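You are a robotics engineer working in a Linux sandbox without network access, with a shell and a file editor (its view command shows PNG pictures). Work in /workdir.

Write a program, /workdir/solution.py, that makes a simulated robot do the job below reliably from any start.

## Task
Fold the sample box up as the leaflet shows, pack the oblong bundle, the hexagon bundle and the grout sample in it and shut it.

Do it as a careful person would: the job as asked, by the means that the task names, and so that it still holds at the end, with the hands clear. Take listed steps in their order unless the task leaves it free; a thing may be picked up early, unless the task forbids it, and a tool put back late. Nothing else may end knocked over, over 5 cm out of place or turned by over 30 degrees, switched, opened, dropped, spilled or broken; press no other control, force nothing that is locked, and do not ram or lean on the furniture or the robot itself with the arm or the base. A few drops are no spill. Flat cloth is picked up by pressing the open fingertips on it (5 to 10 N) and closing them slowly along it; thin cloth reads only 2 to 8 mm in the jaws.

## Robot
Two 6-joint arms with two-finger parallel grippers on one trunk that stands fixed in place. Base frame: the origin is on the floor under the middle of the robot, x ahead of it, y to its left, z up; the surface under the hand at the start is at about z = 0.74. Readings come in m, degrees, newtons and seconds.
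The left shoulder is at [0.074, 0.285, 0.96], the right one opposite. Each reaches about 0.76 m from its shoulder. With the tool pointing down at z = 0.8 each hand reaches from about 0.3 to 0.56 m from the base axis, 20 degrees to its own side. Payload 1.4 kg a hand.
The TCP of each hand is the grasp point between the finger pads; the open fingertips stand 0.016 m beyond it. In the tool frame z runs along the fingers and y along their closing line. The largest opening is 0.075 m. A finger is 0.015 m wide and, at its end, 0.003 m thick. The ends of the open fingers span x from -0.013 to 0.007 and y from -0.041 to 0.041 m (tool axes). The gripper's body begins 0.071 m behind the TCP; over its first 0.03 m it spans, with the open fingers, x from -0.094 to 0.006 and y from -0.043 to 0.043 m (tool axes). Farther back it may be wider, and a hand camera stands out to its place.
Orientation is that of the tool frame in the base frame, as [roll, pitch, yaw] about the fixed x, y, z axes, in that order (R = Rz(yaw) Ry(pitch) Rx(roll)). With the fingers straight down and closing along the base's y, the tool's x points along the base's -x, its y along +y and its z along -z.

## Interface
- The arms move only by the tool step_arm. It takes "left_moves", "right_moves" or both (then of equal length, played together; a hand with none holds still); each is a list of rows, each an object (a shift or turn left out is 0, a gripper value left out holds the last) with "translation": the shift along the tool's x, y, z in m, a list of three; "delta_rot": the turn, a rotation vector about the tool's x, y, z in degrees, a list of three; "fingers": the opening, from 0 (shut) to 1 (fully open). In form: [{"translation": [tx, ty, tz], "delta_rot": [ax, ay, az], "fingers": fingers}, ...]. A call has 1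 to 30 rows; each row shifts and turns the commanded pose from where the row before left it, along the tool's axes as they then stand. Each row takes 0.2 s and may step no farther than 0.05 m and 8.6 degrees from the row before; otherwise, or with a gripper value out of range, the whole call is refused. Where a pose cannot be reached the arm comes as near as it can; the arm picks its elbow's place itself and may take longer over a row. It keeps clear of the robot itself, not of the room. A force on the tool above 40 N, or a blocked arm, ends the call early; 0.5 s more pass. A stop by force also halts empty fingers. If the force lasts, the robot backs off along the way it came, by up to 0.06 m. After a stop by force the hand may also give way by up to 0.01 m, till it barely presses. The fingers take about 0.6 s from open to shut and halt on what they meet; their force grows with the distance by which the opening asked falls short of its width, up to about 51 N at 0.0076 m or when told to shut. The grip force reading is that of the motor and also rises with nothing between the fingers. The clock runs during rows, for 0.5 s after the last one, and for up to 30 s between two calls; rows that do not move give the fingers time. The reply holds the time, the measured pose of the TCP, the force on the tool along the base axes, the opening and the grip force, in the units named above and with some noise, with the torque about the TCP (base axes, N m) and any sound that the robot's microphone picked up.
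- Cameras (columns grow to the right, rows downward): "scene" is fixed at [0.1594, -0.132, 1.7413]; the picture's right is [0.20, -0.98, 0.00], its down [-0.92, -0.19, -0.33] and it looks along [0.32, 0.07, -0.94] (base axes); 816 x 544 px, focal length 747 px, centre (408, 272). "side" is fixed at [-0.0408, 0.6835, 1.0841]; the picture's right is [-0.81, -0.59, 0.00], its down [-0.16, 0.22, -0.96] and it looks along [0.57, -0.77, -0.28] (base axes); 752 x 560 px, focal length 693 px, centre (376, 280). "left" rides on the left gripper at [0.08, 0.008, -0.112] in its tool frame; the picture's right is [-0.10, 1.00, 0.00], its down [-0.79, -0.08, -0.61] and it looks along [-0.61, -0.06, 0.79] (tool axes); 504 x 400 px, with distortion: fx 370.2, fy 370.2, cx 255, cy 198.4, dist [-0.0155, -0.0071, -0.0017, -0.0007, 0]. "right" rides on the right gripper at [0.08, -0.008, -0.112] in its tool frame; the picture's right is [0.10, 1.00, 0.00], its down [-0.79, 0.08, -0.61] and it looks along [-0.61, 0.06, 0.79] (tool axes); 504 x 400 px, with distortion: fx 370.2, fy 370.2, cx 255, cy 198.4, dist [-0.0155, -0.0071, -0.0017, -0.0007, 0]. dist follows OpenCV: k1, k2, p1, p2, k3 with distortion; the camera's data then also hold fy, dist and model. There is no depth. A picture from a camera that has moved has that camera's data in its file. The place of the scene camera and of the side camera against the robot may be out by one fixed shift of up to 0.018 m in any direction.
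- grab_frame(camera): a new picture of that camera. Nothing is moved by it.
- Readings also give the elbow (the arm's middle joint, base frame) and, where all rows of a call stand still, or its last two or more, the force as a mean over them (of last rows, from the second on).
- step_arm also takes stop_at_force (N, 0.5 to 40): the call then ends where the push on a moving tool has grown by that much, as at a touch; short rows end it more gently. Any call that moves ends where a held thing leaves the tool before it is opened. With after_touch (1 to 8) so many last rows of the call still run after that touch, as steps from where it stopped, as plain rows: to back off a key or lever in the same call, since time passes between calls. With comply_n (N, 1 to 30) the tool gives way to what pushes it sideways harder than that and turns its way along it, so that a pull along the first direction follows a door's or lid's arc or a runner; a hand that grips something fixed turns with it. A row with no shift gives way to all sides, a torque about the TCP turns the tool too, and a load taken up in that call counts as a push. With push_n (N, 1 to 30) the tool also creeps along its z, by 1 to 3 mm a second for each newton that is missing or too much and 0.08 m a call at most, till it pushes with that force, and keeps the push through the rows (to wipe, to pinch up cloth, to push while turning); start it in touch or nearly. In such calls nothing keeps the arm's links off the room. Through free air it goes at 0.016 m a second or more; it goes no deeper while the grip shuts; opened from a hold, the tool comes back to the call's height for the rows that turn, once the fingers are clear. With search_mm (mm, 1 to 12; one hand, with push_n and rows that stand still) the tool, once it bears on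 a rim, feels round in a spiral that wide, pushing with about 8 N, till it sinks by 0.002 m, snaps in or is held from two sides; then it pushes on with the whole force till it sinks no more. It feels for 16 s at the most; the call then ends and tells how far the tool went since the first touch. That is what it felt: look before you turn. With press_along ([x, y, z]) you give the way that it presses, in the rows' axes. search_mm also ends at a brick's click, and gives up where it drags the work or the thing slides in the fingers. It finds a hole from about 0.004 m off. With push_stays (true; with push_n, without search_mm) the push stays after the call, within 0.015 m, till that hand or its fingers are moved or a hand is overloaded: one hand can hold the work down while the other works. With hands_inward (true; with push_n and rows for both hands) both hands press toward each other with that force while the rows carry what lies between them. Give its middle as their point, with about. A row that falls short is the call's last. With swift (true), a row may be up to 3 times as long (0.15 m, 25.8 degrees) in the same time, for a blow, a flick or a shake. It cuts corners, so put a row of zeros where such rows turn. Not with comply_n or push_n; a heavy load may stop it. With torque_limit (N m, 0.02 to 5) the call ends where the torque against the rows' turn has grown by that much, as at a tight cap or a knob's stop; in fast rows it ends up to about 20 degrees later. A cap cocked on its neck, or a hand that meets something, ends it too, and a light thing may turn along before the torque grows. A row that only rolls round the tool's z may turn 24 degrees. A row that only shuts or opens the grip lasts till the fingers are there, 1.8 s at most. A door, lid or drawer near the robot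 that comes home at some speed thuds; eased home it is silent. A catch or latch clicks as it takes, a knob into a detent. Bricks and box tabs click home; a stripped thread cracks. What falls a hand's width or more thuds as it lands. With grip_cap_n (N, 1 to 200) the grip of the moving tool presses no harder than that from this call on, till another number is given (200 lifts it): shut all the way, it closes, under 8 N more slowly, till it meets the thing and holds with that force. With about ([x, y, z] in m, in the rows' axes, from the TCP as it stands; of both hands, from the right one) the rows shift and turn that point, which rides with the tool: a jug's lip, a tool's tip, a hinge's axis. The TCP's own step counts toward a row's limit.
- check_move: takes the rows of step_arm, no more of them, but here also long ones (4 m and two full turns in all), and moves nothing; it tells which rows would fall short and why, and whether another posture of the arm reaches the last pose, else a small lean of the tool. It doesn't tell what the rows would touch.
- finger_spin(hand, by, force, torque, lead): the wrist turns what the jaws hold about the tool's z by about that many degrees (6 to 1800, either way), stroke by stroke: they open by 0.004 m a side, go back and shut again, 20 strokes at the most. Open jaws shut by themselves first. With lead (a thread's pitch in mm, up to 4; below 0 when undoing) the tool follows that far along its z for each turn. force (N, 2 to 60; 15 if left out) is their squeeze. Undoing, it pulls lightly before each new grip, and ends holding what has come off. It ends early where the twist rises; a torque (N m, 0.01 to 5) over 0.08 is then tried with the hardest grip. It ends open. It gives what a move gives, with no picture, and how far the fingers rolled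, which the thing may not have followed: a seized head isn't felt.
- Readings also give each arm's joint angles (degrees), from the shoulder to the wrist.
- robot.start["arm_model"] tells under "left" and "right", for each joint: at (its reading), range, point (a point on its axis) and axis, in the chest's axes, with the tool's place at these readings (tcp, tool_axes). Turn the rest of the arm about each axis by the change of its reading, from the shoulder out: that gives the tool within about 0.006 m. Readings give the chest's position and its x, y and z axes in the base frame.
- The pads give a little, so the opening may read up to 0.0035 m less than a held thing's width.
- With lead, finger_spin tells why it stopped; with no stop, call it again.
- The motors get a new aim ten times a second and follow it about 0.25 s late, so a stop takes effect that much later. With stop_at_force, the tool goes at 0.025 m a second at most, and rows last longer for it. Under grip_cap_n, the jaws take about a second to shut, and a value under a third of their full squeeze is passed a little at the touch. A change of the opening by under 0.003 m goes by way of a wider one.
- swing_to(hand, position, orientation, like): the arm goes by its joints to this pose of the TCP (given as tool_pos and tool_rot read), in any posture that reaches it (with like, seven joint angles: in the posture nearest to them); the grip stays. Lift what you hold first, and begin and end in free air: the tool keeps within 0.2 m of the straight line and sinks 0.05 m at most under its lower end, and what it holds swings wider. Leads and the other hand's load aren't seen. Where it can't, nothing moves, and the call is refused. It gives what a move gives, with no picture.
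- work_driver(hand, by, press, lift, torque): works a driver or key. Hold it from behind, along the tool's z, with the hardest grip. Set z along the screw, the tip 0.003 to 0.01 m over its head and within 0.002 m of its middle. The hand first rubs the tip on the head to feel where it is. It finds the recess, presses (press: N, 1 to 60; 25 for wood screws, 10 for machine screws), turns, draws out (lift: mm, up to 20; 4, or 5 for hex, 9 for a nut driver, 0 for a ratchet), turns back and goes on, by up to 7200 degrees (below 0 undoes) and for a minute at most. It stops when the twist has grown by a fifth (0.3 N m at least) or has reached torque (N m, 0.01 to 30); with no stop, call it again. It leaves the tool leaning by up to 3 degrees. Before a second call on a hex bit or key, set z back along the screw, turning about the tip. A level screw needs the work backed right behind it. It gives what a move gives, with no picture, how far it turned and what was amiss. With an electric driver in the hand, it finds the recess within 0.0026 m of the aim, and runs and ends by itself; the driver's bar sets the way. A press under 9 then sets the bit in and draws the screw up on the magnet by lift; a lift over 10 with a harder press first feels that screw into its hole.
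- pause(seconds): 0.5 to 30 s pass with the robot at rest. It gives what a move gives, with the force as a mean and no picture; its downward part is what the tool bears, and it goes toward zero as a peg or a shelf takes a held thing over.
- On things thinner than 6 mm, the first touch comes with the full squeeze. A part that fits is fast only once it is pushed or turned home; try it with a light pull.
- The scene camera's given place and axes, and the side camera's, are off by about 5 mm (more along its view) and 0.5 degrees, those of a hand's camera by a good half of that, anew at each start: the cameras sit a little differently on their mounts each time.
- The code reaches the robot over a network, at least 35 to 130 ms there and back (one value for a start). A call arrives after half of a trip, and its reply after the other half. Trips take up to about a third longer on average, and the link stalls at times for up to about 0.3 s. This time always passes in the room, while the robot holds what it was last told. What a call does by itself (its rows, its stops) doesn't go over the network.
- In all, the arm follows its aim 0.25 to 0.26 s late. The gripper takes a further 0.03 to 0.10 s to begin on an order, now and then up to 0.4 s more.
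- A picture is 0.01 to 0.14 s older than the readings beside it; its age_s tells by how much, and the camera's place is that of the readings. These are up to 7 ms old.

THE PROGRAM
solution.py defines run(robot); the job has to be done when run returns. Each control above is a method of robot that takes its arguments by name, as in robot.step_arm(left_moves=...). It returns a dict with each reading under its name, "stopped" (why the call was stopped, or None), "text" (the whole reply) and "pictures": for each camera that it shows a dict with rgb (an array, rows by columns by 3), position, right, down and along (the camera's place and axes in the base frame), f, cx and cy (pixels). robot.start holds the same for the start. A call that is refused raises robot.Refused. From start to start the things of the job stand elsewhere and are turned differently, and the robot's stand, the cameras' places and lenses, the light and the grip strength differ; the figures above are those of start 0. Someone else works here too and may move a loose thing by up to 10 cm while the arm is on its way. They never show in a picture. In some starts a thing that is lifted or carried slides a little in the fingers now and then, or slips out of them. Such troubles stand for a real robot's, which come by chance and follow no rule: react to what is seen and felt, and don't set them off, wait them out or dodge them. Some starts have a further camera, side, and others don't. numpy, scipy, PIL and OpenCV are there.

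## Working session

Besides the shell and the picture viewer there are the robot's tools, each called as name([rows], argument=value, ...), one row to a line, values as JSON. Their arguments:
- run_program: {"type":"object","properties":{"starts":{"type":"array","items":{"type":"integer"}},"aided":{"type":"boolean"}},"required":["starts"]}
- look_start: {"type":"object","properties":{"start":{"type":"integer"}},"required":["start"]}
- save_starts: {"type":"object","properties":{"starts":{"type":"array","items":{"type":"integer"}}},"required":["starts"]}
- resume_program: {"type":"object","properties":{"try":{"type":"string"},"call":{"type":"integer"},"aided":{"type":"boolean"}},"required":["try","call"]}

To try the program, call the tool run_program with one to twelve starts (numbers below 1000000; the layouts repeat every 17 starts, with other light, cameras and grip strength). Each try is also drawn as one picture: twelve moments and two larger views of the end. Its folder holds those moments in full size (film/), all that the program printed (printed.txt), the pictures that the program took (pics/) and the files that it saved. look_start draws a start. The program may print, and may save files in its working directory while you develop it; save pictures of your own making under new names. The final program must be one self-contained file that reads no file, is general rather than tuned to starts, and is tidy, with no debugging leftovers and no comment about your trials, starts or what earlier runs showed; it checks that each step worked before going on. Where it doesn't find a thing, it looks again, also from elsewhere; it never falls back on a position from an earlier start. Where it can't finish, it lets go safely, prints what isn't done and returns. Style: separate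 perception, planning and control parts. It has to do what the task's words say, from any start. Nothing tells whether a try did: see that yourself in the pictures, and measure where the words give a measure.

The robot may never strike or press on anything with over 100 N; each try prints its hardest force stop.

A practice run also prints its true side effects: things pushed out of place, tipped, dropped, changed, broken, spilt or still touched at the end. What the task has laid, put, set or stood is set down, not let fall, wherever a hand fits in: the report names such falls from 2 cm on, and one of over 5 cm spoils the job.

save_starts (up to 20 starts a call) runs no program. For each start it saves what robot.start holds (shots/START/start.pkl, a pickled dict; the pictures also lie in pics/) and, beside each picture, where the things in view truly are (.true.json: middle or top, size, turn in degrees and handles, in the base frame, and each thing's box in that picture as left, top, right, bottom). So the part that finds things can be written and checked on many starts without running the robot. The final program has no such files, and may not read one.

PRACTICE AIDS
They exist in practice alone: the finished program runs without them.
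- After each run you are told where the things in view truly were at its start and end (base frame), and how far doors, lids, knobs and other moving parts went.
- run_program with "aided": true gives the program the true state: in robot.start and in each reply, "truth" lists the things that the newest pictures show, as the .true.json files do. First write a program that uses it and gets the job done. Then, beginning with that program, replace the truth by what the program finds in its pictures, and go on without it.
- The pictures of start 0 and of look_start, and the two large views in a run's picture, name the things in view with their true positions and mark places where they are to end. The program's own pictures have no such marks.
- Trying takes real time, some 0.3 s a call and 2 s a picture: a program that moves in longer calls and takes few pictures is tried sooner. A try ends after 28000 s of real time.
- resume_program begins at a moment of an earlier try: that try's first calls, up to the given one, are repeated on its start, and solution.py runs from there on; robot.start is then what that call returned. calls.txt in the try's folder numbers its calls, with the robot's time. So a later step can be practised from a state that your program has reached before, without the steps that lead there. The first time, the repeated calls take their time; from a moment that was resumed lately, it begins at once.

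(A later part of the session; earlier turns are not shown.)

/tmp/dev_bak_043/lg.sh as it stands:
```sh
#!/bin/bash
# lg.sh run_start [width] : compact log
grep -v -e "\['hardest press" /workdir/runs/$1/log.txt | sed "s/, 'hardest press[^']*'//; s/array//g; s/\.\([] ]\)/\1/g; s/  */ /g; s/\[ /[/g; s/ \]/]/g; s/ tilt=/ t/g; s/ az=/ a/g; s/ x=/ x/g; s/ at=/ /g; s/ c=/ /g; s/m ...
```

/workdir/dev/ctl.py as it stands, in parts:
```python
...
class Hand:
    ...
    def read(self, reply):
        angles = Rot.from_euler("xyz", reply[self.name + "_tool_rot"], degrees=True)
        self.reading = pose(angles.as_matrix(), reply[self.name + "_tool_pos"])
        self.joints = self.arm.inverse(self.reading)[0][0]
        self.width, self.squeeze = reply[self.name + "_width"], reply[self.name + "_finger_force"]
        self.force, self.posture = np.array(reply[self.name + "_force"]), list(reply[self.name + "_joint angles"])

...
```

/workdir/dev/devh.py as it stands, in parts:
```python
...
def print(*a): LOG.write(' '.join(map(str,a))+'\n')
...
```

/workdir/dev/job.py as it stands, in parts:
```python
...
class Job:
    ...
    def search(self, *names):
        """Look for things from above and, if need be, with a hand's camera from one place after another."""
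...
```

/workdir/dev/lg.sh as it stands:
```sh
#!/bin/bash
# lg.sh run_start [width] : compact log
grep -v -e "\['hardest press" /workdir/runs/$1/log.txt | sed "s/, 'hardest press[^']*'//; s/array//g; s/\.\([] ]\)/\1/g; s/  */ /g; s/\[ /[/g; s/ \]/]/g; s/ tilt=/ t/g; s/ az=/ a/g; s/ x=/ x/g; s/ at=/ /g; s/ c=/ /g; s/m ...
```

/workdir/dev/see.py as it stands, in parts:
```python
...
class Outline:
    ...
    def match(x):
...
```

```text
truly, parts that move: sample box back wall turns from 90 (shut) to 0 (open) degrees: -0 at the start, -1.3 to 90.5 on the way, 88.5 at the end; sample box left side turns from 90 (shut) to 0 (open) degrees: 0 at the start, 0 to 142.5 on the way, 89.6 at the end; sample box left back ear turns from 90 (shut) to 0 (open) degrees: 0 at the start, -17.5 to 150.3 on the way, 89.5 at the end; sample box left front ear turns from 90 (shut) to 0 (open) degrees: -0 at the start, -17.5 to 150.6 on the way, 89.6 at the end; sample box inner wall turns from 90 (shut) to 0 (open) degrees: -0 at the start, -0 to 132.7 on the way, 94.3 at the end; sample box lid turns from 90 (shut) to 0 (open) degrees: 0 at the start, -0.4 to 93.8 on the way, 93.8 at the end; sample box right side turns from 90 (shut) to 0 (open) degrees: 0 at the start, 0 to 160.3 on the way, 90.2 at the end; sample box right back ear turns from 90 (shut) to 0 (open) degrees: 0 at the start, -76.5 to 149.7 on the way, 89.5 at the end

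start 25: the program ran to its end; ended at 1458 s after 1076 calls; force stops 1, the hardest at 40 N; side effects: none; picture: runs/045_start25/film.png
truly, at the start (base frame, m): sample box middle [0.395, 0.108, 0.741], turned 39.0 degrees; oblong bundle middle [0.495, -0.144, 0.75], turned -123.0 degrees; sample box inside top [0.394, 0.11, 0.743], turned 39.0 degrees; hexagon bundle middle [0.321, -0.141, 0.75], turned 14.0 degrees; grout sample middle [0.515, -0.251, 0.755], turned -102.0 degrees; sample box left back ear middle [0.237, 0.118, 0.741], turned to 0.0 degrees (shut 90.0, open 0.0); sample box back wall middle [0.328, 0.192, 0.741], turned to -0.0 degrees (shut 90.0, open 0.0); sample box left side middle [0.304, 0.035, 0.741], turned to 0.0 degrees (shut 90.0, open 0.0); sample box left front ear middle [0.371, -0.049, 0.741], turned to -0.0 degrees (shut 90.0, open 0.0); sample box left lid wing middle [0.179, 0.208, 0.741], turned to 0.0 degrees (shut 90.0, open 0.0); sample box lid middle [0.264, 0.272, 0.741], turned to -0.0 degrees (shut 90.0, open 0.0); sample box front wall middle [0.462, 0.024, 0.741], turned to -0.0 degrees (shut 90.0, open 0.0); sample box right back ear middle [0.42, 0.265, 0.741], turned to 0.0 degrees (shut 90.0, open 0.0); sample box right side middle [0.487, 0.181, 0.741], turned to -0.0 degrees (shut 90.0, open 0.0); sample box wall top middle [0.48, 0.002, 0.741], turned to -0.0 degrees (shut 90.0, open 0.0); sample box inner wall middle [0.498, -0.02, 0.741], turned to -0.0 degrees (shut 90.0, open 0.0)
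truly, at the end (base frame, m): sample box middle [0.42, -0.066, 0.741], turned 1.0 degrees; oblong bundle middle [0.449, -0.057, 0.753], turned -88.0 degrees; sample box inside top [0.42, -0.064, 0.743], turned 1.0 degrees; hexagon bundle middle [0.379, -0.028, 0.753], turned -39.0 degrees; grout sample middle [0.377, -0.092, 0.758], turned 40.0 degrees; sample box wall top middle [0.421, -0.144, 0.793], turned to 87.9 degrees (shut 90.0, open 0.0); sample box lid middle [0.42, -0.059, 0.79], turned to 94.5 degrees (shut 90.0, open 0.0); sample box inner wall middle [0.421, -0.141, 0.768], turned to 91.3 degrees (shut 90.0, open 0.0); sample box front wall middle [0.421, -0.148, 0.767], turned to 89.4 degrees (shut 90.0, open 0.0); sample box lid flap middle [0.421, -0.136, 0.766], turned to 85.3 degrees (shut 90.0, open 0.0); sample box left front ear middle [0.359, -0.146, 0.767], turned to 89.6 degrees (shut 90.0, open 0.0); sample box right front ear middle [0.483, -0.143, 0.767], turned to 89.6 degrees (shut 90.0, open 0.0); sample box left lid wing middle [0.336, -0.063, 0.77], turned to 98.6 degrees (shut 90.0, open 0.0); sample box left side middle [0.328, -0.068, 0.767], turned to 89.9 degrees (shut 90.0, open 0.0); sample box right lid wing middle [0.504, -0.06, 0.77], turned to 98.4 degrees (shut 90.0, open 0.0); sample box right side middle [0.511, -0.064, 0.767], turned to 90.1 degrees (shut 90.0, open 0.0)
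truly, parts that move: sample box left back ear turns from 90 (shut) to 0 (open) degrees: 0 at the start, -48.7 to 150 on the way, 89.5 at the end; sample box back wall turns from 90 (shut) to 0 (open) degrees: -0 at the start, -0.8 to 90.5 on the way, 87.7 at the end; sample box left side turns from 90 (shut) to 0 (open) degrees: 0 at the start, 0 to 151.8 on the way, 89.9 at the end; sample box left front ear turns from 90 (shut) to 0 (open) degrees: -0 at the start, -43.5 to 150.1 on the way, 89.6 at the end; sample box left lid wing turns from 90 (shut) to 0 (open) degrees: 0 at the start, 0 to 166.2 on the way, 98.6 at the end; sample box lid turns from 90 (shut) to 0 (open) degrees: -0 at the start, -0.6 to 94.5 on the way, 94.5 at the end; sample box front wall turns from 90 (shut) to 0 (open) degrees: -0 at the start, -0.3 to 90.6 on the way, 89.4 at the end; sample box right back ear turns from 90 (shut) to 0 (open) degrees: 0 at the start, -64.2 to 149.6 on the way, 89.5 at the end
```

```bash
cd /workdir; cat dev/ld.sh; for s in 19 21 26 27 33 32 24 56 51 35 54 25; do dev/ld.sh 045_start$s | cut -c1-900; done
```

```text
#!/bin/bash
# only outcomes and troubles
/workdir/dev/lg.sh $1 $2 | grep -v -e '^P ' -e '^ ' -e '^[0-9]* L ' | sed 's/^DONE the /+/; s/^DONE /+/; s/ t=.*//' | tr '\n' '|'; echo
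+moving the samples aside 82|+near side 224|+far side 307|+front wall's edge 341|+near front ear 361|+far front ear 396|+near back ear 415|+far back ear 435|+near front ear 435|+far front ear 435|+near back ear 435|+far back ear 435|+front wall 469|+inner wall 521|+far wing 605|+near wing 687|+flap 748|+lifting the lid 769|+back wall 814|+packing the oblong bundle 840|+packing the hexagon bundle 863|+packing the grout sample 887|+shutting the lid 1045|
+moving the samples aside 69|+far side 158|+near side 251|+front wall's edge 287|+near front ear 308|+far front ear 329|+near back ear 361|+far back ear 382|+near front ear 382|+far front ear 382|+near back ear 382|+far back ear 382|+front wall 416|+inner wall 481|+far wing 565|+near wing 651|+flap 713|+lifting the lid 736|+back wall 782|+packing the oblong bundle 809|+packing the hexagon bundle 830|+packing the grout sample 853|+shutting the lid 994|
+moving the samples aside 51|+near side 124|+far side 211|+front wall's edge 249|+near front ear 277|+far front ear 317|+near back ear 351|+far back ear 372|+near front ear 372|+far front ear 372|+near back ear 372|+far back ear 372|+front wall 406|+inner wall 457|+far wing 566|the near wing: a move was stopped: stopped in row 1 (right hand): the arm was blocked (hand on something outside)|+near wing 676|+flap 741|+lifting the lid 765|+back wall 811|+packing the oblong bundle 840|+packing the hexagon bundle 869|+packing the grout sample 922|+shutting the lid 1084|
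moving the samples aside: a move was stopped: out of reach|+moving the samples aside 90|the far side: a move was stopped: stopped in row 7 (left hand): the arm was blocked|the far side: a move was stopped: stopped in row 7 (left hand): the arm was blocked (hand on something outside)|the far side: a move was stopped: stopped in row 7 (left hand): the arm was blocked (hand on something outside)|the far side: a move was stopped: stopped in row 7 (left hand): the arm was blocked (hand on something outside)|the far side: a move was stopped: stopped in row 7 (left hand): the arm was blocked (hand on something outside)|the far side: a move was stopped: stopped in row 7 (left hand): the arm was blocked (hand on something outside)|+far side 317|FAILURE the far side|
+moving the samples aside 80|+near side 176|+far side 296|+front wall's edge 342|+near front ear 372|+far front ear 405|+near back ear 453|+far back ear 487|+near front ear 487|+far front ear 487|+near back ear 487|+far back ear 487|+front wall 522|+inner wall 579|+far wing 679|+near wing 760|+flap 827|+lifting the lid 850|+back wall 894|+packing the oblong bundle 920|+packing the hexagon bundle 987|+packing the grout sample 1015|+shutting the lid 1154|
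moving the samples aside: it is not where it was|+moving the samples aside 73|+far side 199|+near side 296|+front wall's edge 341|+near front ear 361|+far front ear 399|+near back ear 434|+far back ear 457|+near front ear 457|+far front ear 457|+near back ear 457|+far back ear 457|+front wall 559|the inner wall: no way to reach the front wall|the inner wall: no way to reach the front wall|the inner wall: no way to reach the front wall|the inner wall: no way to reach the front wall|+inner wall 649|FAILURE the inner wall|
+moving the samples aside 70|+near side 159|+far side 259|+front wall's edge 295|+near front ear 318|+far front ear 339|+near back ear 375|+far back ear 398|+near front ear 398|+far front ear 398|+near back ear 398|+far back ear 398|+front wall 431|+inner wall 483|+far wing 582|+near wing 656|+flap 719|+lifting the lid 742|+back wall 787|+packing the oblong bundle 816|+packing the hexagon bundle 843|+packing the grout sample 868|+shutting the lid 1067|
moving the samples aside: no free way|moving the samples aside: no free way|+moving the samples aside 125|+near side 203|+far side 286|+front wall's edge 334|+near front ear 355|the far front ear: a move was stopped: out of reach|+far front ear 394|+near back ear 429|+far back ear 451|+near front ear 451|+far front ear 451|+near back ear 451|+far back ear 451|+front wall 484|the inner wall: a move was stopped: out of reach|the inner wall: no way to reach the front wall|+inner wall 717|FAILURE the inner wall|
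+moving the samples aside 53|+near side 131|+far side 215|+front wall's edge 252|+near front ear 279|+far front ear 316|+near back ear 347|+far back ear 368|+near front ear 368|+far front ear 368|+near back ear 368|+far back ear 368|+front wall 402|+inner wall 455|+far wing 536|+near wing 619|+flap 681|+lifting the lid 703|+back wall 747|+packing the oblong bundle 775|+packing the hexagon bundle 797|+packing the grout sample 820|+shutting the lid 975|
+moving the samples aside 45|+near side 130|+far side 217|+front wall's edge 253|+near front ear 288|+far front ear 323|+near back ear 359|+far back ear 381|+near front ear 381|+far front ear 381|+near back ear 381|+far back ear 381|+front wall 415|+inner wall 470|+far wing 553|+near wing 642|+flap 705|+lifting the lid 728|+back wall 773|+packing the oblong bundle 799|+packing the hexagon bundle 827|packing the grout sample: it is not where it was|+packing the grout sample 868|+shutting the lid 1015|
+moving the samples aside 83|+near side 158|+far side 262|+front wall's edge 310|+near front ear 346|+far front ear 381|+near back ear 414|+far back ear 436|+near front ear 436|+far front ear 436|+near back ear 436|+far back ear 436|+front wall 470|+inner wall 528|+far wing 614|+near wing 705|+flap 768|+lifting the lid 789|+back wall 834|+packing the oblong bundle 859|+packing the hexagon bundle 888|+packing the grout sample 916|+shutting the lid 1059|
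+moving the samples aside 76|+near side 150|+far side 229|+front wall's edge 266|+near front ear 294|+far front ear 329|+near back ear 362|+far back ear 384|+near front ear 384|+far front ear 384|+near back ear 384|+far back ear 384|+front wall 418|+inner wall 473|+far wing 573|the near wing: a move was stopped: stopped in row 1 (right hand): the arm was blocked (hand on something outside)|+near wing 676|+flap 738|+lifting the lid 762|+back wall 808|packing the oblong bundle: it is not between the fingers|+packing the oblong bundle 859|+packing the hexagon bundle 888|+packing the grout sample 916|+shutting the lid 1076|
```

```bash
cd /workdir; sed -n '/DONE the far back ear/,$p' runs/045_start32/log.txt | grep -v "^DONE the .* ear" | cut -c1-220; echo ======; sed -n '/DONE the front wall [0-9]/,$p' runs/045_start56/log.txt | cut -c1-220
```

```text
PLAN 458 front 0.48 r c=0.29 at=-15.0 tilt=24 az=-135 x=116 | l c=0.16 at=[-25.  30.   3.] tilt=0 az=-180 x=180
463 LOOK rls 43-0 81-0 113-0  box -2 3 1 
  CHECK 483 over front=5 0 l: w=0.0 miss=[ 3. -0.  1.] r: w=0.1 miss=[5. 0. 3.]
492 LOOK lrs 114-2 76-0 138-0  box -2 3 1 front=3/5 top=5/2 inner=30/31
PLAN 493 front 0.61 r c=0.35 at=-15.0 tilt=24 az=-90 x=116 | l c=0.24 at=[-25.  30.   3.] tilt=0 az=-180 x=180
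498 LOOK rls 43-0 81-0 110-0  box -2 3 1 
  CHECK 517 over front=8 top=3 0 l: w=0.4 miss=[5. 0. 1.] r: w=0.2 miss=[ 2. -1.  3.]
526 LOOK lrs 117-1 77-1 135-0  box -3 3 1 front=7/8 top=6/3 inner=29/32
PLAN 527 front 0.48 r c=0.27 at=-15.0 tilt=16 az=-112 x=158 | l c=0.20 at=[-25.  30.   3.] tilt=12 az=120 x=-179
532 LOOK rls 38-0 91-0 103-0  box -3 3 1 
  CHECK 550 over front=67 inner=56 top=13 0 l: w=0.1 miss=[6. 0. 1.] r: w=0.0 miss=[-0. -1.  1.]
559 LOOK lrs 111-0 74-0 133-1  box -3 3 1 front=33/32 top=6/5 inner=29/32
DONE the front wall 559 t=830 cpu=192
PLAN 560 roll 1.04 r c=0.35 at=-40.0 tilt=22 az=-87 x=-180 | l c=0.65 at=[-20.  55.   3.] tilt=0 az=-180 x=-150
565 LOOK rls 64-0 74-1 122-1  box -3 3 1 
  CHECK 593 tucked front=90 inner=133 nfe=90 top=20 0 l: w=0.1 miss=[ 4. -1.  1.] r: w=25.5 miss=[ 0. -0. -2.]
  CHECK 596 closed ffe=90 front=91 inner=125 nfe=90 top=49 0 l: w=0.1 miss=[ 5. -0.  1.] r: w=12.1 miss=[ 1. -1. -3.]
  >> 598 ['stopped in row 5 (right hand): the held thing left the tool; the commanded pose is now the measured one']
  CHECK 599 borne  0 l: w=0.1 miss=[ 3. -2.  1.] r: w=11.6 miss=[  3.   2. -10.]
  CHECK 602 squeezed ffe=90 front=90 inner=121 nfe=90 top=58 0 l: w=0.1 miss=[ 3. -2.  1.] r: w=8.5 miss=[  3.   3. -10.]
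  CHECK 603 borne  0 l: w=0.1 miss=[ 3. -2.  1.] r: w=10.0 miss=[ 5.  4. -6.]
  CHECK 606 squeezed front=90 inner=109 nfe=90 top=71 0 l: w=0.1 miss=[ 3. -2.  1.] r: w=8.4 miss=[ 5.  4. -7.]
  >> 607 ['heard: click, click']
  CHECK 607 borne  2 l: w=0.1 miss=[ 3. -2.  1.] r: w=10.8 miss=[ 5.  3. -4.]
615 LOOK lrs 122-0 96-0 111-0  box -3 4 1 front=88/89 top=79/86~7 inner=90/93
620 LOOK lrs 163-0 55-0 124-0  box -2 3 1 top=74/86 inner=90/93
PLAN 620 roll inf - | -
the inner wall: no way to reach the front wall
626 LOOK lrs 160-0 38-0 116-0  box -2 4 1 front=90/89 top=68/86~5 inner=96/93 near=90/89 nfe=87/90 nbe=87/88 far=90/89 ffe=88/90 fbe=88/88
631 LOOK lrs 148-0 83-0 117-0  box -2 4 1 top=69/86 inner=96/93
PLAN 631 roll inf - | -
the inner wall: no way to reach the front wall
637 LOOK lrs 143-1 66-0 116-0  box -2 3 1 front=90/89 top=59/86 inner=104/93 near=89/89 nfe=87/90 nbe=87/88 far=90/89 ffe=88/90 fbe=87/88
PLAN 637 roll inf - | -
the inner wall: no way to reach the front wall
643 LOOK lrs 143-0 63-0 118-0  box -2 3 1 front=90/89 top=60/86 inner=104/93 near=90/89 nfe=87/90 nbe=88/88 far=90/89 ffe=88/90 fbe=87/88
PLAN 643 roll inf - | -
the inner wall: no way to reach the front wall
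649 LOOK lrs 141-0 65-0 118-0  box -2 3 1 front=90/89 top=60/86 inner=104/93 near=90/89 nfe=88/90 nbe=88/88 far=90/89 ffe=88/90 fbe=88/88
DONE the inner wall 649 t=938 cpu=230
FAILURE the inner wall
======
DONE the front wall 484 t=764 cpu=205
PLAN 485 roll 1.16 r c=0.86 at=-15.0 tilt=22 az=-87 x=-180 | l c=0.18 at=[ 0. 55.  3.] tilt=12 az=-150 x=-150
490 LOOK rls 43-14 90-0 106-5 * box 0 3 0 nfe=82/88
  >> 517 ['stopped in row 1 (right hand): the held thing left the tool; the commanded pose is now the measured one']
  >> 518 ['stopped in row 2 (right hand): the held thing left the tool; the commanded pose is now the measured one']
  CHECK 525 tucked far=87 ffe=90 front=90 inner=126 nfe=90 top=28 0 l: w=0.0 miss=[1. 0. 3.] r: w=27.5 miss=[ 1. -1.  6.]
  CHECK 528 closed far=87 ffe=90 front=90 inner=123 nfe=90 top=53 0 l: w=0.0 miss=[1. 1. 3.] r: w=11.0 miss=[ 2. -2.  5.]
  CHECK 530 borne  0 l: w=0.0 miss=[-1.  2.  3.] r: w=10.9 miss=[ -2.  -0. -10.]
  CHECK 533 squeezed far=88 ffe=90 front=91 inner=122 nfe=90 top=57 0 l: w=0.0 miss=[-1.  2.  3.] r: w=8.3 miss=[ -2.   1. -10.]
  CHECK 534 borne  0 l: w=0.0 miss=[-1.  2.  3.] r: w=12.2 miss=[ 2.  1. -8.]
  CHECK 537 squeezed far=88 ffe=90 front=91 inner=122 nfe=90 top=57 0 l: w=0.0 miss=[-1.  2.  3.] r: w=8.6 miss=[ 2.  2. -7.]
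  CHECK 538 borne  0 l: w=0.0 miss=[-1.  2.  3.] r: w=11.5 miss=[ 2.  1. -9.]
  CHECK 541 squeezed far=88 ffe=90 front=91 inner=122 nfe=90 top=57 0 l: w=0.0 miss=[-1.  2.  3.] r: w=8.3 miss=[ 3.  2. -8.]
  CHECK 542 borne  0 l: w=0.0 miss=[-1.  2.  3.] r: w=11.9 miss=[ 4.  0. -8.]
  CHECK 545 squeezed far=88 ffe=90 front=91 inner=122 nfe=90 top=57 0 l: w=0.0 miss=[-1.  2.  3.] r: w=8.4 miss=[ 3.  2. -8.]
  CHECK 546 borne  0 l: w=0.0 miss=[-1.  2.  3.] r: w=11.7 miss=[ 4.  0. -9.]
  CHECK 549 squeezed far=88 ffe=90 front=91 inner=122 nfe=90 top=58 0 l: w=0.0 miss=[-1.  2.  3.] r: w=8.2 miss=[ 4.  2. -9.]
  CHECK 550 borne  0 l: w=0.0 miss=[-1.  2.  3.] r: w=11.2 miss=[ 4.  0. -9.]
  CHECK 553 squeezed far=88 ffe=90 front=91 inner=122 nfe=90 top=57 0 l: w=0.0 miss=[-1.  2.  3.] r: w=8.2 miss=[ 5.  2. -9.]
561 LOOK lrs 136-0 60-10 134-0  box 0 3 1 front=50/52 top=33/32 inner=72/74 nfe=82/88 ffe=78/85
PLAN 562 roll 2.27 r c=1.02 at=-15.0 tilt=22 az=-87 x=-180 | l c=0.81 at=[ 0. 55.  3.] tilt=24 az=90 x=-125
567 LOOK rls 70-7 57-0 86-5  box 0 3 1 nfe=82/88 ffe=78/85
  CHECK 589 tucked ffe=90 front=88 inner=110 nfe=90 top=44 0 l: w=0.1 miss=[ 2. -3.  3.] r: w=22.6 miss=[ 2.  1. -1.]
  CHECK 592 closed ffe=90 front=90 inner=122 nfe=90 top=53 0 l: w=0.1 miss=[ 2. -4.  3.] r: w=11.6 miss=[ 2.  1. -2.]
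  CHECK 594 borne  0 l: w=0.1 miss=[ 2. -4.  3.] r: w=11.6 miss=[  3.   1. -12.]
  CHECK 597 squeezed ffe=90 front=91 inner=122 nfe=90 top=57 0 l: w=0.1 miss=[ 2. -4.  3.] r: w=8.4 miss=[  3.   2. -12.]
  CHECK 598 borne  0 l: w=0.1 miss=[ 2. -4.  3.] r: w=12.1 miss=[ 5.  1. -9.]
  CHECK 601 squeezed ffe=90 front=91 inner=122 nfe=90 top=57 0 l: w=0.1 miss=[ 2. -4.  3.] r: w=8.3 miss=[ 5.  3. -9.]
  CHECK 602 borne  0 l: w=0.1 miss=[ 2. -4.  3.] r: w=12.1 miss=[  5.   1. -10.]
  CHECK 605 squeezed ffe=90 front=91 inner=122 nfe=90 top=57 0 l: w=0.1 miss=[ 1. -4.  3.] r: w=8.2 miss=[ 5.  3. -9.]
  CHECK 606 borne  0 l: w=0.1 miss=[ 1. -4.  3.] r: w=11.2 miss=[  6.   2. -10.]
  CHECK 609 squeezed ffe=90 front=91 inner=122 nfe=90 top=57 0 l: w=0.1 miss=[ 1. -4.  3.] r: w=8.3 miss=[  6.   3. -10.]
  CHECK 610 borne  0 l: w=0.1 miss=[ 1. -4.  3.] r: w=11.4 miss=[  6.   1. -11.]
  CHECK 613 squeezed ffe=90 front=91 inner=122 nfe=90 top=57 0 l: w=0.1 miss=[ 1. -4.  3.] r: w=8.3 miss=[  5.   2. -12.]
  CHECK 614 borne  0 l: w=0.1 miss=[ 1. -4.  3.] r: w=10.5 miss=[  7.   1. -11.]
  CHECK 617 squeezed ffe=90 front=91 inner=122 nfe=90 top=57 0 l: w=0.1 miss=[ 1. -4.  3.] r: w=8.4 miss=[  6.   3. -10.]
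625 LOOK lrs 129-0 57-11 142-1  box 0 3 0 front=50/52 top=34/32 inner=71/74 nfe=82/88 ffe=78/85
PLAN 626 roll 2.17 r c=1.04 at=-15.0 tilt=22 az=-87 x=-180 | l c=0.64 at=[-20.  55.   3.] tilt=0 az=-180 x=-150
631 LOOK rls 71-7 71-0 97-1  box 0 3 0 nfe=82/88 ffe=78/85
  >> 639 ['right hand out of reach, approached as far as the arm can: row 1 (row 1: the arm would meet the other arm; short by 0.005 m and 0.0 degrees)']
the inner wall: a move was stopped: out of reach
647 LOOK lrs 87-3 63-16 149-5  box 0 3 1 front=50/52 top=31/32 inner=79/73 near=89/91 nfe=82/88 nbe=89/88 far=88/86 ffe=78/85 fbe=88/89
PLAN 648 roll 3.00 r c=0.91 at=-28.0 tilt=22 az=-87 x=-180 | l c=1.42 at=[ 0. 55.  3.] tilt=24 az=180 x=-145
653 LOOK rls 83-7 97-6 100-1  box 0 3 1 inner=79/73 nfe=82/88 ffe=78/85
  CHECK 675 tucked ffe=90 front=88 inner=112 nfe=90 top=44 0 l: w=0.2 miss=[ 5. -2.  3.] r: w=25.0 miss=[-0. -1.  0.]
  CHECK 678 closed ffe=90 front=90 inner=122 nfe=90 top=54 0 l: w=0.2 miss=[ 4. -2.  3.] r: w=11.2 miss=[-1. -1.  0.]
  CHECK 680 borne  0 l: w=0.2 miss=[ 5. -2.  3.] r: w=10.6 miss=[ 1. -1. -7.]
  CHECK 683 squeezed ffe=90 front=90 inner=121 nfe=90 top=58 0 l: w=0.2 miss=[ 5. -2.  3.] r: w=8.3 miss=[ 1.  0. -6.]
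  CHECK 684 borne  0 l: w=0.2 miss=[ 5. -2.  3.] r: w=8.9 miss=[ 3. -0. -5.]
  CHECK 687 squeezed ffe=90 front=90 inner=114 nfe=90 top=66 0 l: w=0.2 miss=[ 5. -2.  3.] r: w=8.5 miss=[ 3. -0. -5.]
  CHECK 688 borne  0 l: w=0.2 miss=[ 5. -2.  3.] r: w=10.9 miss=[ 4. -2. -6.]
  CHECK 691 squeezed ffe=90 front=90 inner=109 nfe=90 top=71 0 l: w=0.2 miss=[ 5. -2.  3.] r: w=8.3 miss=[ 4. -1. -6.]
  CHECK 692 borne  0 l: w=0.2 miss=[ 5. -2.  3.] r: w=10.6 miss=[ 6. -1. -3.]
  CHECK 695 squeezed ffe=90 front=90 inner=108 nfe=90 top=72 0 l: w=0.2 miss=[ 5. -2.  3.] r: w=8.6 miss=[ 6. -1. -4.]
  CHECK 696 borne  0 l: w=0.2 miss=[ 5. -2.  3.] r: w=10.8 miss=[ 4. -1. -6.]
  CHECK 699 squeezed ffe=90 front=90 inner=107 nfe=90 top=74 0 l: w=0.2 miss=[ 5. -2.  3.] r: w=8.8 miss=[ 5. -1. -6.]
  CHECK 700 borne  0 l: w=0.2 miss=[ 5. -2.  3.] r: w=10.3 miss=[ 6. -1. -4.]
  CHECK 703 squeezed ffe=90 front=90 inner=105 nfe=90 top=75 0 l: w=0.2 miss=[ 5. -2.  3.] r: w=8.6 miss=[ 6. -1. -4.]
711 LOOK lrs 111-0 81-14 117-1  box 0 2 0 front=89/90 top=79/71 inner=83/108 nfe=82/90 ffe=84/90
PLAN 711 roll inf - | -
the inner wall: no way to reach the front wall
717 LOOK lrs 93-0 92-10 106-1  box -1 2 0 front=90/90 top=73/71 inner=91/108 near=90/90 nfe=83/90 nbe=88/88 far=90/88 ffe=85/90 fbe=88/88
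DONE the inner wall 717 t=1023 cpu=264
FAILURE the inner wall
```

```bash
cd /workdir; cat > /tmp/a.py <<'E'
import glob,re
for f in sorted(glob.glob('/workdir/runs/04[125]_*/log.txt')):
    L=open(f).read().split('\n');cur=None
    for l in L:
        if re.match(r'PLAN \d+ roll [0-9]',l):
            if cur: print(cur)
            m=re.search(r'roll ([\d.]+) (\w) c=([\d.]+) at=([-\d.]+) tilt=(\d+) az=([-\d]+) x=([-\d]+)',l);cur=f.split('/')[-2][1:].replace('start','')+' %s c%s at%s t%s az%s:'%m.group(2,3,4,5,6)
        elif cur and 'CHECK' in l:
            t=re.search(r'top=(\d+)',l);z=re.findall(r'miss=\[([^\]]*)\]',l);w=re.findall(r'w=([\d.]+)',l)
            if 'borne' in l: cur+=' z%s'%z[-1].split()[-1].strip('.')
            elif t: cur+=' '+t.group(1)
        elif cur and 'click' in l: cur+=' C'*l.count('click')
        elif cur and 'LOOK' in l and 'top=' in l: cur+=' |'+' '.join(re.findall(r'(?:front|top|inner)=\S+',l))
        elif cur and 'DONE the inner' in l: print(cur[:230]);cur=None
E
python3 /tmp/a.py; cat dev/model.py | sed -n 1,60p | cut -c1-170
```

```text
41_0 r c0.33 at-40.0 t22 az-87: 14 42 z-13 57 z-10 76 C C z-8 |front=88/89 top=89/88 inner=90/91
41_1 r c0.44 at-40.0 t22 az-87: 14 46 z-8 58 z-2 71 C C z-1 |front=88/89 top=89/89 inner=90/91
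41_11 r c0.32 at-40.0 t22 az-87: 20 47 z-7 64 C C z0 |front=89/89 top=89/89 inner=90/90
41_3 r c0.39 at-40.0 t22 az-87: 16 45 z-7 71 C C z-3 |front=88/89 top=89/89 inner=90/90
41_7 r c0.73 at-40.0 t22 az-87: 13 46 z-8 58 C C z-4 |front=88/90 top=89/88 inner=84/92~6 |top=89/88 inner=84/92~6 |top=90/88 inner=84/92~6
41_8 r c0.35 at-40.0 t22 az-87: 96 94 z-10 71 C C z-5 |front=89/90 top=89/93 inner=90/86
41_9 r c0.35 at-40.0 t22 az-87: |top=2/8 97 95 z-14 70 70 z-0 75 C C z-2 |front=89/89 top=89/91 inner=90/88
42_12 r c0.28 at-40.0 t22 az-87: 16 51 z-7 65 C C z-3 |front=89/90 top=89/86 inner=90/93
42_13 r c0.30 at-40.0 t22 az-87: 74 69 z-3 70 C C z0 |front=92/89 top=89/90 inner=90/90
42_14 r c0.64 at-40.0 t22 az-87: 14 45 z-9 58 C C z-4 |front=88/89 top=84/87 inner=90/92
42_15 r c0.37 at-40.0 t22 az-87: |front=45/52 top=79/8 inner=13/76
42_15 r c0.48 at-40.0 t22 az-87: |front=46/52 top=78/8 inner=13/76 18 49 z-9 58 C C z-4 |front=88/90 top=89/84 inner=90/95
42_16 r c0.40 at-40.0 t22 az-87: 17 49 z-8 57 z-6 72 z-4 |front=89/89 top=89/88 inner=90/92
42_2 r c0.37 at-40.0 t22 az-87: |top=2/8 21 50 z-11 65 C C z-3 |front=88/89 top=89/88 inner=90/91
42_5 r c1.84 at-28.0 t22 az-87: 13 48 z-9 57 C C z-5 |front=87/89 top=89/87 inner=90/92
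42_6 r c0.36 at-40.0 t22 az-87: 14 48 z-8 58 z-5 70 C C z-4 |front=88/90 top=89/84 inner=90/95
42_7 r c0.27 at-40.0 t22 az-87: 15 45 z-9 57 z-6 70 C C z-4 |front=89/89 top=86/87 inner=90/92
42_9 r c0.29 at-40.0 t22 az-87: 82 71 C C z-4 |front=88/89 top=89/87 inner=90/92
45_19 r c0.68 at-40.0 t22 az-87: 25 53 z-12 68 C C z-6 |front=87/89 top=89/90 inner=90/90
45_21 r c0.51 at-40.0 t22 az-87: 13 46 z-9 70 C C z-5 |front=88/89 top=84/88 inner=90/91
45_24 r c0.36 at-40.0 t22 az-87: |top=1/5 25 51 z-7 71 C C z-3 |front=89/89 top=89/88 inner=90/91
45_25 r c0.33 at-40.0 t22 az-87: 14 42 z-10 57 z-8 70 C C z-6 |front=88/89 top=89/89 inner=90/90
45_26 r c0.33 at-40.0 t22 az-87: 39 54 z-5 67 C C z-1 |front=88/89 top=89/87 inner=90/92
45_32 r c0.35 at-40.0 t22 az-87: 20 49 z-10 58 z-6 71 C C z-4 |front=88/89 top=79/86~7 inner=90/93 |top=74/86 inner=90/93 |front=90/89 top=68/86~5 inner=96/93 |top=69/86 inner=96/93 |front=90/89 top=59/86 inner=104/93 |front=90/89
45_33 r c0.98 at-40.0 t22 az-87: 15 45 z-6 58 z-1 78 C C z-1 |front=87/89 top=88/90 inner=90/89
45_35 r c0.29 at-40.0 t22 az-87: 12 42 z-10 57 z-6 70 C C z-4 |front=91/89 top=89/89 inner=90/90
45_51 r c0.33 at-40.0 t22 az-87: 14 45 z-11 62 C C z-4 |front=88/89 top=89/88 inner=90/92
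45_54 r c0.39 at-40.0 t22 az-87: 18 48 z-8 59 z-5 71 C C z-5 |front=86/90 top=82/86 inner=90/94
45_56 r c0.86 at-15.0 t22 az-87: 28 53 z-10 57 z-8 57 z-9 57 z-8 57 z-9 58 z-9 57 |front=50/52 top=33/32 inner=72/74
45_56 r c1.02 at-15.0 t22 az-87: 44 53 z-12 57 z-9 57 z-10 57 z-10 57 z-11 57 z-11 57 |front=50/52 top=34/32 inner=71/74
45_56 r c1.04 at-15.0 t22 az-87: |front=50/52 top=31/32 inner=79/73
45_56 r c0.91 at-28.0 t22 az-87: 44 54 z-7 58 z-5 66 z-6 71 z-3 72 z-6 74 z-4 75 |front=89/90 top=79/71 inner=83/108 |front=90/90 top=73/71 inner=91/108


# ----------------------------------------------------------------------------- the box
# Box frame: origin on the table under the middle of the floor, u across, v toward the lid.

CARD = 0.003
HALF_U, HALF_V, WALL = 0.0915, 0.0815, 0.051
EAR_V, EAR_END = 0.078, 0.136
TOP_V, INNER_V, INNER_END, TAB_END = -0.1325, -0.1395, -0.189, -0.192
LID_V, FLAP_V, FLAP_END = 0.1325, 0.2855, 0.3285
WING_U, WING_END = 0.0875, 0.1305


def _mirror(points, su=1, sv=1):
    points = np.array(points, float) * [su, sv]
    return points if su * sv > 0 else points[::-1]


def _symmetric(half):
    return np.vstack([half, _mirror(half, -1)])


def _panels():
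    """name: (parent, point on the crease, crease axis, outline in the flat blank, anticlockwise)."""
    edge = HALF_U + WALL
    side = [(HALF_U, -EAR_V), (edge, -EAR_V), (edge, EAR_V), (HALF_U, EAR_V)]
    ear = [(0.0945, EAR_V), (0.141, EAR_V), (0.141, 0.116), (0.1315, EAR_END), (0.0945, EAR_END)]
    wing = [(WING_U, 0.1385), (0.0985, 0.1415), (0.1095, 0.1505), (0.1205, 0.1655), (WING_END, 0.1865),
            (WING_END, 0.2625), (WING_U, 0.2795)]
    inner = [(0.034, INNER_END), (0.034, TAB_END), (0.067, TAB_END), (0.067, INNER_END), (0.0875, INNER_END),
             (0.089, INNER_V)]
    panels = {
        "floor": (None, (0, 0), Z, _symmetric([(HALF_U, -HALF_V), (HALF_U, HALF_V)])),
        "front": ("floor", (0, -HALF_V), -X, _symmetric([(HALF_U, TOP_V), (HALF_U, -HALF_V)])),
        "top": ("front", (0, TOP_V), -X, _symmetric([(0.089, INNER_V), (0.089, TOP_V)])),
        "inner": ("top", (0, INNER_V), -X, _symmetric(inner)),
        "back": ("floor", (0, HALF_V), X, _symmetric([(HALF_U, HALF_V), (HALF_U, LID_V)])),
        "lid": ("back", (0, LID_V), X, _symmetric([(WING_U, LID_V), (WING_U, FLAP_V)])),
        "flap": ("lid", (0, FLAP_V), X, _symmetric([(0.0815, FLAP_V), (0.0715, FLAP_END)])),
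    }
    for name, s in (("near", -1), ("far", 1)):
        panels[name] = ("floor", (s * HALF_U, 0), -s * Y, _mirror(side, s))
        panels[name + " front ear"] = (name, (0, -EAR_V), -X, _mirror(ear, s, -1))
        panels[name + " back ear"] = (name, (0, EAR_V), X, _mirror(ear, s))
        panels[name + " wing"] = ("lid", (s * WING_U, 0), -s * Y, _mirror(wing, s))
    return panels


PANELS = _panels()
CREASES = [name for name in PANELS if name != "floor"]
SLOTS = [_mirror([(0.0325, -0.0732), (0.070, -0.0732), (0.070, -0.078), (0.0325, -0.078)], s) for s in (-1, 1)]


def _twist(point, axis):
    rates = np.zeros((4, 4))
    rates[:3, :3], rates[:3, 3] = np.cross(np.eye(3), axis), np.cross([*point, CARD / 2], axis)
    return rates


TWISTS = {name: _twist(point, axis) for name, (_, point, axis, _) in PANELS.items()}
```

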